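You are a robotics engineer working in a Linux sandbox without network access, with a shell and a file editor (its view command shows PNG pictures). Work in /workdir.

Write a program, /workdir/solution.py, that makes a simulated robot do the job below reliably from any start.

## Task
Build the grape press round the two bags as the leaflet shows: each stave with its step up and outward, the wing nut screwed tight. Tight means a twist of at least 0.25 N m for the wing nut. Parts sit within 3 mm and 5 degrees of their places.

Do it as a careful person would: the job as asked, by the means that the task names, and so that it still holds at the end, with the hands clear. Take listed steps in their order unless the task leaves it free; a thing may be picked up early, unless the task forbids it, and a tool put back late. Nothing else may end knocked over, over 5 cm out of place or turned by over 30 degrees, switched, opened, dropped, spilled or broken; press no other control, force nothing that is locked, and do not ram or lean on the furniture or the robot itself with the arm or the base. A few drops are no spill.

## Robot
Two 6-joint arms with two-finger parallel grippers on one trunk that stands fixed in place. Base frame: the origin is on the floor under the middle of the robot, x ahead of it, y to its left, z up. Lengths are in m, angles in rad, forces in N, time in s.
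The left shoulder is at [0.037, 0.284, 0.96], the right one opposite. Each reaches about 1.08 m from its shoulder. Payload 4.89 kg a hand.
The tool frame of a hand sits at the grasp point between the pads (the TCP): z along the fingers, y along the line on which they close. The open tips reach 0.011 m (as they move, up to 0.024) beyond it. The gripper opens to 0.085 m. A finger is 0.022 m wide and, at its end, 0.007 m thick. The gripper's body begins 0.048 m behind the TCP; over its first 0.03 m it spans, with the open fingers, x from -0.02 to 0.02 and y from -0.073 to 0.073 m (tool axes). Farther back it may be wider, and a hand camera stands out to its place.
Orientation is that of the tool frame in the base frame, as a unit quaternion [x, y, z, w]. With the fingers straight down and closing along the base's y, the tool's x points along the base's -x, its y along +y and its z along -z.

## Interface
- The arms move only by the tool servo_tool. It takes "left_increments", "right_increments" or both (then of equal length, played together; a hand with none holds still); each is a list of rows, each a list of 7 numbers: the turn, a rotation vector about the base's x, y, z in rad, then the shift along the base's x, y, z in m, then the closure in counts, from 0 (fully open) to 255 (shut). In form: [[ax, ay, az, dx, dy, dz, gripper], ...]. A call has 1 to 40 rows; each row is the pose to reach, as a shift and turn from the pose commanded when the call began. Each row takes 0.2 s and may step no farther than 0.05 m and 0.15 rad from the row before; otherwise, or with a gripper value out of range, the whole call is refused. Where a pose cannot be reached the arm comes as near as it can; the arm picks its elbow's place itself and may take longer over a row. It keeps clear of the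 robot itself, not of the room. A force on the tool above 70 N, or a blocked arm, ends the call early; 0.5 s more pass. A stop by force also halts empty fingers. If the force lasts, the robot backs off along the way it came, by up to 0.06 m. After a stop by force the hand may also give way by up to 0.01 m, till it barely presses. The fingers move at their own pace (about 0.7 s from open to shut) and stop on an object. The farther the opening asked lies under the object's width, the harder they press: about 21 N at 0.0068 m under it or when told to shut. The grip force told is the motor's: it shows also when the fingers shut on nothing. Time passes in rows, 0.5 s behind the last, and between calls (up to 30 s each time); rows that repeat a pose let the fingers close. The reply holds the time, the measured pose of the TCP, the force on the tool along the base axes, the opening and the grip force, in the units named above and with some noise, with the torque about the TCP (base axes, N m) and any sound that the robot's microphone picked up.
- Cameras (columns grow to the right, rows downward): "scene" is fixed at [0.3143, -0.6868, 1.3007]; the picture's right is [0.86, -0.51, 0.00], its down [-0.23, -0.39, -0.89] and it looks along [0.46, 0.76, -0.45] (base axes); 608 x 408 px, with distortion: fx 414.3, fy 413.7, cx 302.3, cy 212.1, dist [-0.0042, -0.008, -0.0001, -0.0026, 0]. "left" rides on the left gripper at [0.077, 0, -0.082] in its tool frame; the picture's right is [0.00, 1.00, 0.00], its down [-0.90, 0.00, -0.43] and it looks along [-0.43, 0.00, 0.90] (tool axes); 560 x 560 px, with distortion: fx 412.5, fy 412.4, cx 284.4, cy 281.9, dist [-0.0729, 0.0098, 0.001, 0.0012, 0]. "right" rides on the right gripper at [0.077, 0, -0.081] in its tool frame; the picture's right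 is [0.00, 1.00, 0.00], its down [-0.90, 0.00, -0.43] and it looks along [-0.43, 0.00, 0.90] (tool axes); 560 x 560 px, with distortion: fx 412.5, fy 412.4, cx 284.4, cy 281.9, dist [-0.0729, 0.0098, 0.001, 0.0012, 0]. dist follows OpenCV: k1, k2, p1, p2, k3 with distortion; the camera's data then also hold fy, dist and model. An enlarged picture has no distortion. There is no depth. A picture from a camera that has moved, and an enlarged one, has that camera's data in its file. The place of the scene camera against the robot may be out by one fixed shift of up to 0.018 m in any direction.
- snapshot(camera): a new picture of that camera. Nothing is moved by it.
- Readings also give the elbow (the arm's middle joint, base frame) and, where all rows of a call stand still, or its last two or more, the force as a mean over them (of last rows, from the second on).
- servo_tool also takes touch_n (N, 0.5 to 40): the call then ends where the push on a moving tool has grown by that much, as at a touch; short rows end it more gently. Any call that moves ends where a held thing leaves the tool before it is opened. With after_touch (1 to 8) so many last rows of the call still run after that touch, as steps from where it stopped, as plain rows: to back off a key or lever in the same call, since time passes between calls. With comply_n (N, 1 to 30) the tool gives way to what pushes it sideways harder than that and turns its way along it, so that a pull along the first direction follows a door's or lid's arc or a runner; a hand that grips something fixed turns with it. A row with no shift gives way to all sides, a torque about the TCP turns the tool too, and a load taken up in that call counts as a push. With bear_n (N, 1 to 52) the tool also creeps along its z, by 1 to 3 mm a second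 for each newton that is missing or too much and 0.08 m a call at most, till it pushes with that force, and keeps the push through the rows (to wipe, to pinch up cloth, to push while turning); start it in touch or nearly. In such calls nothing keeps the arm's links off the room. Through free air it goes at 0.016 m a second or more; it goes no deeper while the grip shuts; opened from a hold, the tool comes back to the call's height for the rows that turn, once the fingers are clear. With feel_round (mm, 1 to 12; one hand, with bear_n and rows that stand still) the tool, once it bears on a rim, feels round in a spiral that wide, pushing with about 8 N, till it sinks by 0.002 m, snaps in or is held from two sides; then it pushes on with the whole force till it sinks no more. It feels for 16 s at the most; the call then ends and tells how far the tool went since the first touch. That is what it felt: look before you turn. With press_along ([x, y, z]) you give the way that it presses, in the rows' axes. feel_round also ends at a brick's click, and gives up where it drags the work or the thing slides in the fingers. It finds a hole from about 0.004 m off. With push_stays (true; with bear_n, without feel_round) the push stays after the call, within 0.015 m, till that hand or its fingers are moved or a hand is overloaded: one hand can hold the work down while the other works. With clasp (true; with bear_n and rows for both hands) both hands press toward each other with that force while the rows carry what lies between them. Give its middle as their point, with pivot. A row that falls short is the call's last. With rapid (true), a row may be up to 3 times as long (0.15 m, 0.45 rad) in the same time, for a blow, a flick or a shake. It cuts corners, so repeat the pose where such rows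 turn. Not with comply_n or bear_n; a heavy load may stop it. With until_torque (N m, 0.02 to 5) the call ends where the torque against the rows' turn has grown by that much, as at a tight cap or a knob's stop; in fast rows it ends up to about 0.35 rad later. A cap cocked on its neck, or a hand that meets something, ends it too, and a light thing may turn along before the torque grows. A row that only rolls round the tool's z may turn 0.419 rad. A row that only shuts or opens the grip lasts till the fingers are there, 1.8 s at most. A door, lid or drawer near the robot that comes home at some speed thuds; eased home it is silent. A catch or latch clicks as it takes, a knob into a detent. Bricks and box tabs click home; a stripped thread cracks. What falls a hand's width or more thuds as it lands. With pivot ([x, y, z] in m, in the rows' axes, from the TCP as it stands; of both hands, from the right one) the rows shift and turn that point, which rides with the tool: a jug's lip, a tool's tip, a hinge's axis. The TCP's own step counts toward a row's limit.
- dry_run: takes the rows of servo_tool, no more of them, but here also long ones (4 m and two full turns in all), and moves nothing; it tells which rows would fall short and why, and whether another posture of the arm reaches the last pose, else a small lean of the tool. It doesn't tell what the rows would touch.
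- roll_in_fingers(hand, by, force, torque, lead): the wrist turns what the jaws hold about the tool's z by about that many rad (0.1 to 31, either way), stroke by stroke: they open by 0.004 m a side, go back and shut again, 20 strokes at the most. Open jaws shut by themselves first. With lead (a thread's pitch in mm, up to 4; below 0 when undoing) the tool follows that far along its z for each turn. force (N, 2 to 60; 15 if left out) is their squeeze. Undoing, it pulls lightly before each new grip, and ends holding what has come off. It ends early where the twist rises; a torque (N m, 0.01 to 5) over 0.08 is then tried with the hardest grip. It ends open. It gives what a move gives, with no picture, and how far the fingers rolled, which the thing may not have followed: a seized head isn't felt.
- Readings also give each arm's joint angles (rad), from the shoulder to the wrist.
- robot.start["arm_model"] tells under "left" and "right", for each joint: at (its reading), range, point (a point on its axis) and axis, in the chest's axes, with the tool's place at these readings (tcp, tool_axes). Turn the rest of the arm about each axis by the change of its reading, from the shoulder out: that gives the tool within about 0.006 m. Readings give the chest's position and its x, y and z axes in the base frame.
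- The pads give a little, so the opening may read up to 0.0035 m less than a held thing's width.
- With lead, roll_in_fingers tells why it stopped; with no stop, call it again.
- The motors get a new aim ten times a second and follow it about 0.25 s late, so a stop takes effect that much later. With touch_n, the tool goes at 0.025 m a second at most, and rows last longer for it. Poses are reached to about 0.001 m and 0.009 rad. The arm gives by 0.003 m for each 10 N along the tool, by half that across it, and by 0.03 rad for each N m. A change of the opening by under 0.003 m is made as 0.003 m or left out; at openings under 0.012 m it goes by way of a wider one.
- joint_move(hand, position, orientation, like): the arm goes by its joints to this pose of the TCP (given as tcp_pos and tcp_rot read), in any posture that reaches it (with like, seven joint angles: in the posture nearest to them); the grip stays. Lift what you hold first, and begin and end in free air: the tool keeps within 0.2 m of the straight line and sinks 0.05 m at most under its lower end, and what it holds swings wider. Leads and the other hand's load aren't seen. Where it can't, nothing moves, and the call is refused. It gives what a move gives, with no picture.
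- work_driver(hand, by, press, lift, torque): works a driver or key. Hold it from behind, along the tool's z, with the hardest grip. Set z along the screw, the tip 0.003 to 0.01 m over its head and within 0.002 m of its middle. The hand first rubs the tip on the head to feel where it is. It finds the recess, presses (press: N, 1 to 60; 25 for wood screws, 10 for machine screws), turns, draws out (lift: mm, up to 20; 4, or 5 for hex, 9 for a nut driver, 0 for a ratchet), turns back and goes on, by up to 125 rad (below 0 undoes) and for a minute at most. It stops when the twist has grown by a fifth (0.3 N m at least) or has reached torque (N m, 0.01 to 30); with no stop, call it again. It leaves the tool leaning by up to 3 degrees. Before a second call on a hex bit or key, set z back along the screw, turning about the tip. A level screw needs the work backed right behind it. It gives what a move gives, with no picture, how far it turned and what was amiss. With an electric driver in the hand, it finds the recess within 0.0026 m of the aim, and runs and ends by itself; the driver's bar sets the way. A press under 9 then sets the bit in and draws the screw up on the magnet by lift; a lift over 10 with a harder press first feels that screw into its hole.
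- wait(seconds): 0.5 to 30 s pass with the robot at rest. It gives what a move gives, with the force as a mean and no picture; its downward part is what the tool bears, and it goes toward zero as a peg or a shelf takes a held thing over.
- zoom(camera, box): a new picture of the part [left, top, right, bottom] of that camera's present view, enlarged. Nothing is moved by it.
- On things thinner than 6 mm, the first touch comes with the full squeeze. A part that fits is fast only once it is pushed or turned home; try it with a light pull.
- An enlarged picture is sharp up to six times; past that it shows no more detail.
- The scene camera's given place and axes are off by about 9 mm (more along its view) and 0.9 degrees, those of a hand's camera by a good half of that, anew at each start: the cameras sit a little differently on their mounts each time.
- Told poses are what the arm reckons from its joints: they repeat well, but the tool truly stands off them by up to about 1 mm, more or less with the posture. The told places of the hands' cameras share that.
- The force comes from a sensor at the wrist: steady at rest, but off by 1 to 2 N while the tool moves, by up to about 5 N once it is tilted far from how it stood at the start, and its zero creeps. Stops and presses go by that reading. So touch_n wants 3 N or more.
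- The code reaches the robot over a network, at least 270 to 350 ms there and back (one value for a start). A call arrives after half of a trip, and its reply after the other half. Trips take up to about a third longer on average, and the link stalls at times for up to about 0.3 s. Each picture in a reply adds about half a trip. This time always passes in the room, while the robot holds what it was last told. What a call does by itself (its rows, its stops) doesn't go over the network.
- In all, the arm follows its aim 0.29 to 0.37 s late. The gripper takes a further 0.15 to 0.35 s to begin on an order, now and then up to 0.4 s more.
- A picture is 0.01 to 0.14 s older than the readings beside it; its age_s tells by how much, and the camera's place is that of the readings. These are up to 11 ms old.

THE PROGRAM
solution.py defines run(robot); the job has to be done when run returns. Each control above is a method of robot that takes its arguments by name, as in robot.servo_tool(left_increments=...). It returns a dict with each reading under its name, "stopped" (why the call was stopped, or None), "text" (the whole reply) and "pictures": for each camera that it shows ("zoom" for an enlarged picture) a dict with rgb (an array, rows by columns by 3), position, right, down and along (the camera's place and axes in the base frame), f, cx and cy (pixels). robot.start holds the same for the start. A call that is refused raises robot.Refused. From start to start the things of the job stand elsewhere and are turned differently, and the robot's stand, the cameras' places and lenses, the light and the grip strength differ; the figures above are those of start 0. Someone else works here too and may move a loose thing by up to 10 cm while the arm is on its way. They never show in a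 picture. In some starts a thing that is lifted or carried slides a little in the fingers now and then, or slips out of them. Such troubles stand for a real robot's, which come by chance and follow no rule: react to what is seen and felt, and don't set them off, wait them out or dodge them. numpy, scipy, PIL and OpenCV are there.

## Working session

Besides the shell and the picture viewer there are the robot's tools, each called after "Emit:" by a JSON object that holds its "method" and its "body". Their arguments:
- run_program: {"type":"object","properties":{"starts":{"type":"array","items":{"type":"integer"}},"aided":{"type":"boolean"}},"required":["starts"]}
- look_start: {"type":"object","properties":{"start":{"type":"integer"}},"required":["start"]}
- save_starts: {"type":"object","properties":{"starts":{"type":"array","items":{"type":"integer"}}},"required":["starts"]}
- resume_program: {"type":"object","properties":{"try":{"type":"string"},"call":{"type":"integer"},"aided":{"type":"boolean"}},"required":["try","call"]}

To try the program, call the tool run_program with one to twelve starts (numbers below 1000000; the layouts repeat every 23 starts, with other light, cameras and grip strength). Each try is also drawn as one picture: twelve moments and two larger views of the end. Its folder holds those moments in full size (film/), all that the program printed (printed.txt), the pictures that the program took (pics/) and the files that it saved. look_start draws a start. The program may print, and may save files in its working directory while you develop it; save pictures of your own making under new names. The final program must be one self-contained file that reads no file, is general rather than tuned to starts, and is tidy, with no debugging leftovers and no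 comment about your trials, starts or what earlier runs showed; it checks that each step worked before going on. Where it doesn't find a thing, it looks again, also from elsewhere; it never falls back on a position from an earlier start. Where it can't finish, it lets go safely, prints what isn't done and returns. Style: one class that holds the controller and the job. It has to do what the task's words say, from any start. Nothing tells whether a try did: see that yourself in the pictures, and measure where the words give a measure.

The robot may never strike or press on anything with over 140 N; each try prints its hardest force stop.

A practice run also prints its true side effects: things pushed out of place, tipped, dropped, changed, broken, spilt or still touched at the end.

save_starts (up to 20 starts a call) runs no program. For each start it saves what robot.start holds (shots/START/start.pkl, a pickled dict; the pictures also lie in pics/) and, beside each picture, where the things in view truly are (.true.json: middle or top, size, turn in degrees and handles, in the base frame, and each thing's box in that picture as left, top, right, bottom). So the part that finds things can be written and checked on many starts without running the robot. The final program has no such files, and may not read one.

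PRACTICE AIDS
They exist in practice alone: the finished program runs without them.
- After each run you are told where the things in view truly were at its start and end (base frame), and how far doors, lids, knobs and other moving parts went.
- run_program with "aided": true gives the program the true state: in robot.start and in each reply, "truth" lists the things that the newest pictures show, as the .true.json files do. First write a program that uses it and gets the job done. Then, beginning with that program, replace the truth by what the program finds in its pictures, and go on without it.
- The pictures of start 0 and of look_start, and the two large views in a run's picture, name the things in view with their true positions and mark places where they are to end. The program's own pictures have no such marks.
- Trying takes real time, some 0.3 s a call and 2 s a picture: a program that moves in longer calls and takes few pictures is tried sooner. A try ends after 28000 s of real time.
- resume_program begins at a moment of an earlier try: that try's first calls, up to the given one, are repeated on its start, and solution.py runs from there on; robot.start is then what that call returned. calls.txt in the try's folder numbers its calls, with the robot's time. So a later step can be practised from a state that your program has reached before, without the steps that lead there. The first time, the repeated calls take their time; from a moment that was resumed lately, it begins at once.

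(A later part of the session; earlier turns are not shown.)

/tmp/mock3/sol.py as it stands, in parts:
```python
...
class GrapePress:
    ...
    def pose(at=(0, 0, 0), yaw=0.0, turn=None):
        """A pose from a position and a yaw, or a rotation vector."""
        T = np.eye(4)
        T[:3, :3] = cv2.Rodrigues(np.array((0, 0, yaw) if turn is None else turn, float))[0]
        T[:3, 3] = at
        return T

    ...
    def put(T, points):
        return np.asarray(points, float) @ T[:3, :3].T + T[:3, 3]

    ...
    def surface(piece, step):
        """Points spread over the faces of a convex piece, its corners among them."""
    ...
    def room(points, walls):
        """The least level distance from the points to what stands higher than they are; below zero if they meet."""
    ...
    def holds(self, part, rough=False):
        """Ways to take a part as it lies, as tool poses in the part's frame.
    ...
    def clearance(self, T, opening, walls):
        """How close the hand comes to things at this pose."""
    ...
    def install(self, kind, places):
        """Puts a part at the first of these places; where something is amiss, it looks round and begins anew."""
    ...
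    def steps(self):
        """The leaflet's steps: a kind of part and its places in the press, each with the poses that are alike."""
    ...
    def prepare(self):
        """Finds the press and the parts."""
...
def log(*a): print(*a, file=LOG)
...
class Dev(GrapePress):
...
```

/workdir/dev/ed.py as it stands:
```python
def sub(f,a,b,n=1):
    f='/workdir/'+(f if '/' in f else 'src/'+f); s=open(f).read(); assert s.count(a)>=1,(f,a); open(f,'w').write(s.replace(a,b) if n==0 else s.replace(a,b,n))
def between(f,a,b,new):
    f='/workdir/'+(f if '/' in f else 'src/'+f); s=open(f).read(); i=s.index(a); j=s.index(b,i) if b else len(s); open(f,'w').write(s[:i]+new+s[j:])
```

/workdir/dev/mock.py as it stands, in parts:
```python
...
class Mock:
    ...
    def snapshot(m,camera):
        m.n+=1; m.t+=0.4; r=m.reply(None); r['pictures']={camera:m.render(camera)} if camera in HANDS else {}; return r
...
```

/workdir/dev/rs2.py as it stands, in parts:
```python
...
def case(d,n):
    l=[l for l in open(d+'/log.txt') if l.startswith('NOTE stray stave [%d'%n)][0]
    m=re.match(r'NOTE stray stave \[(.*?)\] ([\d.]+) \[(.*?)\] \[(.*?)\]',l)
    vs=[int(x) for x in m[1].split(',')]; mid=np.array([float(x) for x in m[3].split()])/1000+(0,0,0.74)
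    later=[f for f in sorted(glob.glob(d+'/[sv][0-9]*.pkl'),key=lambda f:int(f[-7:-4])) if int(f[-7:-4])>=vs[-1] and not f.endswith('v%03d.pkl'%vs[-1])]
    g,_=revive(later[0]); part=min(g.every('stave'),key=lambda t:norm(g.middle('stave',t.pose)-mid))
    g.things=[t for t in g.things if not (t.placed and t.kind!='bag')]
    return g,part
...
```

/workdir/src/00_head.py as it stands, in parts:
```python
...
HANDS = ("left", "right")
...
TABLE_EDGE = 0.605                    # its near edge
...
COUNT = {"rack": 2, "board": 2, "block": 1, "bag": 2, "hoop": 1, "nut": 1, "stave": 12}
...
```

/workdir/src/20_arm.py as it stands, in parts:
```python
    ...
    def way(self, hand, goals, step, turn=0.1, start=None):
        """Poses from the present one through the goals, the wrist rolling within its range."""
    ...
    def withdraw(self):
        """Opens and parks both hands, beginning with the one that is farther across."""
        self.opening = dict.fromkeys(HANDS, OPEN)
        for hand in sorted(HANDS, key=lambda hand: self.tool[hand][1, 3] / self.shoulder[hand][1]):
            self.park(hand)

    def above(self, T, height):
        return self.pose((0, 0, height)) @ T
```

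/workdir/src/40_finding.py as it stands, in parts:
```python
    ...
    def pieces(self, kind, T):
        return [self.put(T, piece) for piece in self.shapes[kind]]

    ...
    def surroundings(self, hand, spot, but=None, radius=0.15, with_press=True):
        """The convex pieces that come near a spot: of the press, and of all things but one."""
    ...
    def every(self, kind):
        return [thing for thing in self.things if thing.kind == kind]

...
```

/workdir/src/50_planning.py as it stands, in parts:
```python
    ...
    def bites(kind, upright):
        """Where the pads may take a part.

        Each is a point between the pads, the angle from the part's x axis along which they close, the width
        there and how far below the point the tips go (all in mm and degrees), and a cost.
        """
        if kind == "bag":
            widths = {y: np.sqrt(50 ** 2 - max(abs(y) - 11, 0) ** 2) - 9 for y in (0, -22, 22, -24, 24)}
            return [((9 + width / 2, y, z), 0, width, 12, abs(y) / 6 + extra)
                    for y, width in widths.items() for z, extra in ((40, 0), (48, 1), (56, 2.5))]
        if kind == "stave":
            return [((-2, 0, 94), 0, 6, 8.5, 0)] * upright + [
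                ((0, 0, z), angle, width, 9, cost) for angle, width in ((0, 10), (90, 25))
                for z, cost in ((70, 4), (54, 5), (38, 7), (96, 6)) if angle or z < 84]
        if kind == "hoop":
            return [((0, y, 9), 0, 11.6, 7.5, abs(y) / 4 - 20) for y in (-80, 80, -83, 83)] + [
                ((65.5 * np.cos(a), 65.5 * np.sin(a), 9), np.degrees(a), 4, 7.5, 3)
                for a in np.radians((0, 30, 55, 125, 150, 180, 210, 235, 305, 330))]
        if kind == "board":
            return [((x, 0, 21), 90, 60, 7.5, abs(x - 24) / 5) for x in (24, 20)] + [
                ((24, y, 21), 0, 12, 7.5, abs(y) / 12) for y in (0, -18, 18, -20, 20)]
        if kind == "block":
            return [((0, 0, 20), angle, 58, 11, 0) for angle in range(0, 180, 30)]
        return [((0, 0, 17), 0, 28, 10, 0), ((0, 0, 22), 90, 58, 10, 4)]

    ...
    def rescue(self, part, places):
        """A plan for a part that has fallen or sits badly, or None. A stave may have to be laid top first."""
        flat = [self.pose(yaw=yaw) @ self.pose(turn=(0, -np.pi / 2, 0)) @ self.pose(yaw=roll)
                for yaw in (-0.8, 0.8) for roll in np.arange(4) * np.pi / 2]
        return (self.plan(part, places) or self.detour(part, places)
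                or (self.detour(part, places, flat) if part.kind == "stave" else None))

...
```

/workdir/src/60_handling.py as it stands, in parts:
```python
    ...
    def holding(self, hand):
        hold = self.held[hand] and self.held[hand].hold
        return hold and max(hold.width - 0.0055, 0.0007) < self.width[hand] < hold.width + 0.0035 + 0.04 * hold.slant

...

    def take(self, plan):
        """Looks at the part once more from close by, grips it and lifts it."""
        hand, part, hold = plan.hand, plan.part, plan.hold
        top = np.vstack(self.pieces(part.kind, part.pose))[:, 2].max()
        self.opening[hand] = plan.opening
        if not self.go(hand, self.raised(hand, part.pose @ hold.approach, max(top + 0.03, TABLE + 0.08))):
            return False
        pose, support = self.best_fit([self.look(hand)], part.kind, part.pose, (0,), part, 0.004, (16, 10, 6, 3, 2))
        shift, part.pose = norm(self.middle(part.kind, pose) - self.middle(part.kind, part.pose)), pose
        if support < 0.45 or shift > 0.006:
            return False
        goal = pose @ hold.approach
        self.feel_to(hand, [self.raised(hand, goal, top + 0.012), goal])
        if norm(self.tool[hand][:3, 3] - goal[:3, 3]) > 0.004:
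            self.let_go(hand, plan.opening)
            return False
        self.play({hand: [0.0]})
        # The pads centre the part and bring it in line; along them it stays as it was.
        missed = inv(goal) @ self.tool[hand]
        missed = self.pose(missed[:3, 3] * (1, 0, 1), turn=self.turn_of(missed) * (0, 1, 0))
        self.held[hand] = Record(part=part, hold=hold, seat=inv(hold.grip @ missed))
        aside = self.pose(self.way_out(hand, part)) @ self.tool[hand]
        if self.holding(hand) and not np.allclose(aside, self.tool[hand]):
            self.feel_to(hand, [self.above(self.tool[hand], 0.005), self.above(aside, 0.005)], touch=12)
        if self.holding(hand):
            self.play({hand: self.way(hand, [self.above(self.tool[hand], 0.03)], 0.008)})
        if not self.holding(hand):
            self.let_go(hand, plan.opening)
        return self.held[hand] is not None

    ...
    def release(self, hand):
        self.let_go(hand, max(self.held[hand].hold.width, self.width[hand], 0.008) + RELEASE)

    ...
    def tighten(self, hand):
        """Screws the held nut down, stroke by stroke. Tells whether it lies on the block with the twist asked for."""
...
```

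View /workdir/dev/v.png

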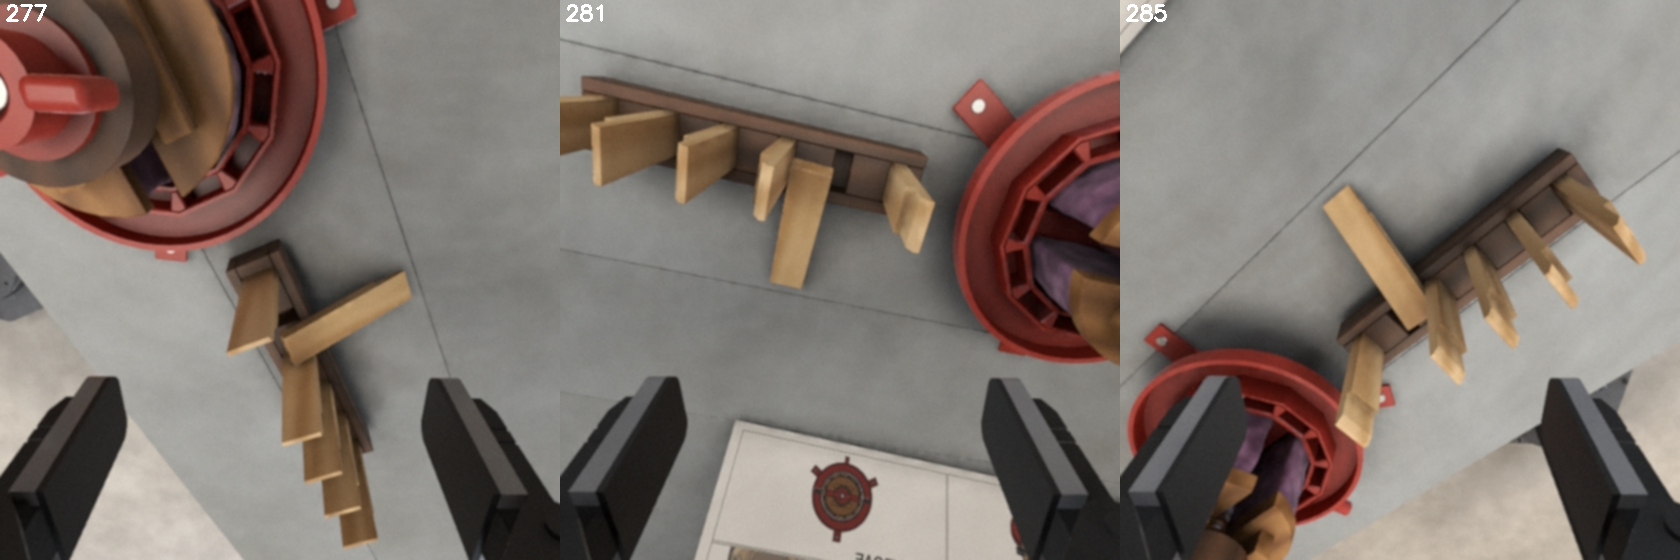

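```bash
cd /workdir/dev; python3 - <<'E'
from ed import *
sub('50_planning.py','''                ((0, 0, z), angle, width, 9, cost) for angle, width in ((0, 10), (90, 25))
                for z, cost in ((70, 4), (54, 5), (38, 7), (96, 6)) if angle or z < 84]''','''                ((0, 0, z), angle, width, depth, cost + 2 * (depth < 9)) for angle, width in ((0, 10), (90, 25))
                for z, cost in ((70, 4), (54, 5), (38, 7), (96, 6)) if angle or z < 84
                for depth in ((9,) if upright else (9, 3.2))]''')
E
cat > rs3.py <<'E'
from rs2 import *
for s,n in ((2,277),(4,263),(7,242),(5,235)):
    g,part=case(f'/workdir/runs/014_start{s}',n); t0=time.time()
    p=g.rescue(part,g.steps()[1][1][4])
    print(s,'none' if not p else '%s c%.0f %s z%.0f w%.0f'%(p.hand[0],p.cost,'final' if p.final else 'up%.1f'%p.place[2,2],p.hold.bite[2,3]*1000,p.hold.width*1000),'%.0fs'%(time.time()-t0),flush=True)
E
OMP_NUM_THREADS=1 timeout 570 python3 rs3.py; cat t_drop.py t_job.py; cat mk.sh
```

```text
2 r c25 up0.0 z70 w25 1s
4 l c26 up0.0 z70 w25 1s
7 l c25 up0.0 z70 w25 1s
5 l c30 up0.0 z70 w25 1s

class Dropper(Dev):
    plan_drops = dict(stave=4)
    def take(self, p):
        ok = Dev.take(self, p); kind = p.part.kind
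        if ok and p.final and self.plan_drops.get(kind, 0) and not getattr(self, 'just', False):
            self.plan_drops[kind] -= 1; self.just = True; h = p.hand; up = self.rng.uniform(0.0, 0.08)
            way = self.way(h, [self.above(self.tool[h], up)], 0.02)
            self.play({h: way + [p.hold.width + 0.008]}); self.play({h: [0.0]}); log('NOTE let fall from +%.0f' % (up * 1000 + 30))
        return ok
    def install(self, kind, places):
        self.just = False; return Dev.install(self, kind, places)
def run(robot):
    g = Dropper(robot); g.rng = np.random.default_rng(int(robot.start['left_tcp_pos'][2] * 1e4)); g.prepare()
    for kind, places in g.steps()[:2]:
        for k in range(min(len(places), 4)):
            g.tries = 0
            if not g.install(kind, places[k:]): print('failed', kind, k); g.withdraw(); return
    g.withdraw()
TRIES = 6

def run(robot):
    g = Dev(robot); g.build(); g.robot.snapshot(camera='scene')
#!/bin/bash
# mk.sh [tail.py ...] : builds solution.py from the sources, with the practice hooks if a tail is named
cd /workdir
if [ -n "$1" ]; then cat src/[0-8]*.py dev/hooks.py > solution.py; for f in "$@"; do cat dev/$f >> solution.py; done; else cat src/[0-9]*.py > solution.py; fi
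python3 -m py_compile solution.py && wc -l solution.py
```

```bash
cd /workdir/dev; python3 - <<'E'
from ed import *
sub('60_handling.py','''    def take(self, plan):''','''    def inward(self, hand, T):
        """The pose, moved in from the table's edge as far as there is room for the hand and what it holds."""
        held = self.held[hand]
        points = np.vstack([self.surface(piece, 0.006) for piece in self.pieces(held.part.kind, held.seat)])
        walls = self.walls(self.surroundings(hand, T[:3, 3], held.part, 0.3))
        while T[0, 3] < TABLE_EDGE + 0.1:
            moved = self.pose((0.01, 0, 0)) @ T
            if min(self.room(self.put(moved, points), walls), self.clearance(moved, self.width[hand], walls)) < 0.012:
                break
            T = moved
        return T

    def take(self, plan):''')
sub('60_handling.py','''            self.play({hand: self.way(hand, [self.above(self.tool[hand], 0.03)], 0.008)})
''','''            lifted = self.above(self.tool[hand], 0.03)
            self.play({hand: self.way(hand, [lifted], 0.008) + self.way(hand, [self.inward(hand, lifted)], 0.02, start=lifted)})
''')
E
cat > t_fall.py <<'E'

class Dropper(Dev):
    drop = False; wanted = False
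    def take(self, p):
        ok = Dev.take(self, p)
        if ok and p.final and self.wanted: self.wanted, self.drop = False, True
        return ok
    def play(self, ways, **o):
        h = next(iter(ways))
        if self.drop and o.get('rapid') and self.held[h] and ways[h]:
            self.drop = False; r = int(self.rng.choice([3, 4, 4, 5, 5, 6, 7, 8])); way = ways[h]
            Dev.play(self, {h: way[:r] + [self.width[h] + 0.006] + way[r:r + 1]}, **o); Dev.play(self, {h: [0.0]}); log('NOTE let fall r%d' % r)
            return 'fell'
        return Dev.play(self, ways, **o)
    def go(self, hand, goal):
        return Dev.go(self, hand, goal) and not (self.held[hand] and not self.holding(hand))
def run(robot):
    g = Dropper(robot); g.rng = np.random.default_rng(int(robot.start['left_tcp_pos'][2] * 1e4)); g.prepare()
    staves = g.rng.choice(12, 2, replace=False); ok = True
    for kind, places in g.steps():
        for k in range(len(places)):
            g.wanted = k in staves if kind == 'stave' else g.rng.random() < 0.6
            if not g.install(kind, places[k:]):
                log('NOTE FAILED', kind, k); print('failed', kind, k); ok = False; g.wanted = False
                COUNT[kind] = min(COUNT[kind], len(g.every(kind)))
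    for h in filter(g.held.get, HANDS):
        if ok: g.tighten(h)
        else: g.release(h)
    g.withdraw(); g.robot.snapshot(camera='scene')
TRIES = 4
E
cat mk2.py | head -20; sed -n 1,200p ../src/40_finding.py
```

```text
from mock import *
go(int(sys.argv[1]),sys.argv[2])
    # ------------------------------------------------------------------ finding things

    def footprints(self, views, colour, levels, step):
        """A map of where something of this colour may stand that reaches through both levels."""
        total, count = 0, 0
        for view in views:
            layers = [self.project(view, self.table_grid(AREA, step, level)) for level in levels]
            seen = self.in_sight(view, layers[0]) & self.in_sight(view, layers[1])
            total += seen * np.minimum(*(self.sample(self.colours(view)[colour], layer) for layer in layers))
            count += seen
        return (total / np.maximum(count, 1)).astype(np.float32)

    def detect(self, views, kind, step=0.002):
        """Poses at which a thing of this kind, standing on the table, matches a coloured patch; the best first."""
        pieces = self.shapes[kind]
        corners = np.vstack(pieces)
        levels = (0.032, 0.046) if kind == "press" else corners[:, 2].max() * np.array([0.15, 0.6])
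        middle = np.r_[(corners.min(axis=0) + corners.max(axis=0))[:2] / 2, 0]
        half = int(norm((corners - middle)[:, :2], axis=1).max() / step) + 7
        stamps = []
        for yaw in np.arange(0, 2 * np.pi, np.pi / 24):
            turned = self.pose(yaw=yaw) @ self.pose(-middle)
            fine = np.zeros((4 * half + 2,) * 2, np.uint8)
            for piece in pieces:
                cells = (self.put(turned, piece)[:, 1::-1] / step + half) * 2 + 0.5
                cv2.fillConvexPoly(fine, np.round(cv2.convexHull(cells.astype(np.float32)) * 16).astype(np.int32), 1, shift=4)
            inside = cv2.resize(fine.astype(np.float32), None, fx=0.5, fy=0.5, interpolation=cv2.INTER_AREA)
            band = abs(cv2.distanceTransform((inside < 0.5).astype(np.uint8), cv2.DIST_L2, 3) - 3.5) < 2
            stamps.append((turned, (inside / inside.sum() - 0.8 * band / band.sum()).astype(np.float32)))
        field = self.footprints(views, COLOUR[kind], levels, step)
        padded = np.pad(field, half)
        count, _, stats, _ = cv2.connectedComponentsWithStats(cv2.dilate((field > 0.35).astype(np.uint8), np.ones((5, 5))))
        found = []
        for left, top, width, height, cells in stats[1:count]:
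            if cells < 0.5 * inside.sum():
                continue
            patch = padded[top:top + height + 2 * half, left:left + width + 2 * half]
            scores = np.array([cv2.matchTemplate(patch, stamp, cv2.TM_CCORR) for _, stamp in stamps])
            for _ in range(3):
                k, i, j = np.unravel_index(np.argmax(scores), scores.shape)
                if scores[k, i, j] > 0.25:
                    at = (AREA[0] + (top + i) * step, AREA[2] + (left + j) * step, TABLE)
                    found.append((scores[k, i, j], self.pose(at) @ stamps[k][0]))
                scores[:, max(i - 15, 0):i + 16, max(j - 15, 0):j + 16] = 0
        return sorted(found, key=lambda item: -item[0])

    @staticmethod
    def socket_rims():
        """Points on the inner and outer top edges of the ring of sockets, and the edges' directions."""
        angles, along = np.repeat(np.arange(12) * np.pi / 6, 7), np.tile(np.linspace(-0.012, 0.012, 7), 12)
        out = np.c_[np.cos(angles), np.sin(angles), 0 * angles]
        tangents = np.cross((0, 0, 1), out)
        points = [out * radius + tangents * along[:, None] + (0, 0, RING_TOP) for radius in (0.0526, 0.0695)]
        return np.vstack(points), np.vstack([tangents] * 2)

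    def calibrate(self, hand, views, press):
        """Finds how the hand's camera really sits, and the press with it, from views with different turns."""
        spread = np.array([0.008] * 3 + [0.015] * 3 + [0.05, 0.05, 0.3])
        guess = np.zeros(9)

        def adopt(x):
            self.mount_error[hand] = self.pose(x[:3], turn=x[3:6])
            return press @ self.pose((x[6], x[7], 0), x[8])

        for span in (36, 20, 10, 5, 3, 2, 1.5, 1.5):
            T = adopt(guess)
            seen = [self.observe(view, "press", self.shapes["press"], T, span) for view in views]

            def misses(x):
                moved = adopt(x)
                return np.concatenate([((self.project(v, self.put(moved, p)) - q) * n).sum(axis=1) * trust
                                       for v, p, n, q, trust, _ in seen] + [0.5 * x / spread])

            solved = least_squares(misses, guess, loss="cauchy", f_scale=span / 4, x_scale=spread, max_nfev=12)
            guess = solved.x
        self.press[hand] = adopt(guess)
        trusted = np.concatenate([item[4] for item in seen]) > 0.25
        return np.mean(trusted & (abs(solved.fun[:-9]) < 1))

    def facing(self, point, yaw, height, back=0.02):
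        """A tool pose, its fingers at that height, from which the camera has the point well in view."""
        ahead = np.array([np.cos(yaw), np.sin(yaw), 0])
        return self.tool_pose(np.r_[point[:2], height] - back * ahead, yaw)

    def survey(self, shift=0.0):
        """Pictures of the whole table from above."""
        views = []
        self.withdraw()
        for left, right in ((0.52, -0.42), (0.20, -0.11)):
            self.travel({"left": self.tool_pose((0.73 + shift, left + shift, 1.13)),
                         "right": self.tool_pose((0.73 + shift, right + shift, 1.13))})
            views += [self.look(hand) for hand in HANDS]
        return views

    def turned_press(self, views, press):
        """The press's pose, turned about its axis till the spout and the feet fall on red, with none beside them."""
        marks = [(-r, y, 0.035, -0.5 if y else 1) for r in (0.104, 0.108, 0.112) for y in (-0.013, 0, 0.013)]
        marks += [(*self.put(self.pose(yaw=k * 2 * np.pi / 3), (0.118, y, 0.004)), 1)
                  for k in range(3) for y in (-0.007, 0.007)]
        marks, yaws, score = np.array(marks), np.radians(np.arange(-180, 180, 2)), 0
        for view in views:
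            seen, support = self.fit([view], "press", press, (0.02, 0.02, 1e-5, 1e-5, 1e-5, 1e-5), (20, 10, 5),
                                     pieces=self.shapes["press"][:1])
            points = np.array([self.put(seen @ self.pose(yaw=yaw), marks[:, :3]) for yaw in yaws])
            score += support * self.sample(self.colours(view)["red"], self.project(view, points)) @ marks[:, 3]
        spout_to_robot = 1 + 0.15 * np.cos(yaws + self.yaw_of(press))
        return press @ self.pose(yaw=yaws[np.argmax(score * spout_to_robot)])

    def find_press(self, views):
        """Finds the press, and calibrates both cameras on it."""
        found = self.detect(views, "press")
        if not found or found[0][0] < 0.5:
            return False
        press = self.turned_press(views, found[0][1])
        for hand, side in (("right", 1), ("left", -1)):
            own = [view for view in views if view.hand == hand
                   and norm(view.tool[:2, 3] - press[:2, 3]) < 0.45]
            for yaw, height in ((-1.2, 1.0), (0.35, 0.955), (1.95, 0.97)):
                self.go(hand, self.facing(press[:3, 3], side * yaw, height))
                own.append(self.look(hand))
            if self.calibrate(hand, own, press) < 0.4:
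                self.mount_error[hand] = np.eye(4)
                return False
            self.calibrated.add(hand)
            press = self.press[hand]
        return True

    def pieces(self, kind, T):
        return [self.put(T, piece) for piece in self.shapes[kind]]

    def middle(self, kind, T):
        corners = np.vstack(self.pieces(kind, T))
        return (corners.min(axis=0) + corners.max(axis=0)) / 2

    def surroundings(self, hand, spot, but=None, radius=0.15, with_press=True):
        """The convex pieces that come near a spot: of the press, and of all things but one."""
        pieces = self.pieces("press", self.press[hand]) if with_press else []
        for thing in self.things:
            if thing is not but:
                pieces += self.pieces(thing.kind, thing.pose)
        return [piece for piece in pieces
                if norm(np.clip(spot[:2], piece[:, :2].min(axis=0), piece[:, :2].max(axis=0)) - spot[:2]) < radius]

    def slots(self, rack):
        return [rack.pose @ self.pose((0, (k - 2.5) * STAVE_PITCH, RACK_FLOOR), np.pi / 2) for k in range(6)]

    def steepest(self, views, spot, count=3):
        """The views that show a spot best: those that have it in sight, the most nearly above it first."""
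        def slant(view):
            sight = view.told[:3, 3] - spot
            return norm(sight[:2]) / sight[2]

        showing = [view for view in views if self.in_sight(view, self.project(view, [spot]))[0]]
        return sorted(showing, key=slant)[:count] or views[:1]

    def best_fit(self, views, kind, T, turns, but=None, spread=0.008, spans=(14, 10, 6, 3, 2), pieces=None):
        """The best fit of a thing that stands on the table, begun from each of these turns about its middle."""
        spot = self.middle(kind, T)
        views = self.steepest(views, spot)
        others = self.surroundings(views[0].hand, spot, but, 0.12)
        spread = (spread, spread, 1e-5, 1e-5, 1e-5, {"block": 1e-5, "stave": 0.05}.get(kind, 0.3))
        fits = [self.fit(views, kind, self.pose(spot, turn) @ self.pose(-spot) @ T, spread, spans, others, pieces)
                for turn in turns]
        return max(fits, key=lambda item: item[1])

    def find_staves(self, views, rack):
        """Lists the staves that stand in a rack, with the side that their steps are on."""
        def wooden(slot):
            points = self.put(slot, self.box((-1, 1), (-8, 8), (75, 98)))
            return np.mean([self.sample(self.colours(view)["wood"], self.project(view, points))
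                            for view in self.steepest(views, points.mean(axis=0))]) > 0.6

        post = self.box((-5, 5), (-12.5, 12.5), (0, 95))
        posts = [self.put(inv(rack.pose) @ slot, post) for slot in self.slots(rack) if wooden(slot)]
        rack.pose, _ = self.best_fit(views, "rack", rack.pose, (0,), rack, pieces=self.shapes["rack"] + posts)
        staves = [Record(kind="stave", pose=slot, placed=False) for slot in self.slots(rack) if wooden(slot)]
        self.things += staves
        for stave in staves:
            stave.pose, stave.support = self.best_fit(views, "stave", stave.pose, (0, np.pi), stave, 0.001, (4, 2, 2))
        for stave in sorted(staves, key=lambda stave: stave.support):
            if stave.support < SURE or self.missing("stave") < 0:
                self.forget(stave)

    def find_parts(self, views):
        """Adds to the list those of the missing things that stand on the table as they should."""
        for kind in COUNT:
            for score, T in self.detect(views, kind) if kind != "stave" and self.missing(kind) else ():
                if score < 0.5 or not self.missing(kind):
                    break
                spot = self.middle(kind, T)
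                if self.room(spot[None] * (1, 1, 0), self.walls(self.surroundings("left", spot))) < 0.005:
                    continue
                turns = {"bag": np.arange(10) * np.pi / 5, "nut": (0, np.pi / 2)}.get(kind, (0,))
                T, support = self.best_fit(views, kind, T, turns)
                if support > (0.45 if kind == "rack" else SURE):
                    self.things.append(Record(kind=kind, pose=T, placed=False))
                    if kind == "rack":
                        self.find_staves(views, self.things[-1])

    def review(self, views):
```

```bash
cd /workdir/dev; sed -i 's/^TRIES = 4/TRIES = 6/' t_fall.py; OMP_NUM_THREADS=1 timeout 500 python3 mock.py 8 2>&1 | tail -5 | cut -c1-300; cd ..; dev/mk.sh t_fall.py; rm -rf /tmp/src_015; cp -r src /tmp/src_015
```

```text
The press is built and the wing nut is tight.
start 8 sim 784 s calls 335 real 41 s in press 19
1490 solution.py
```

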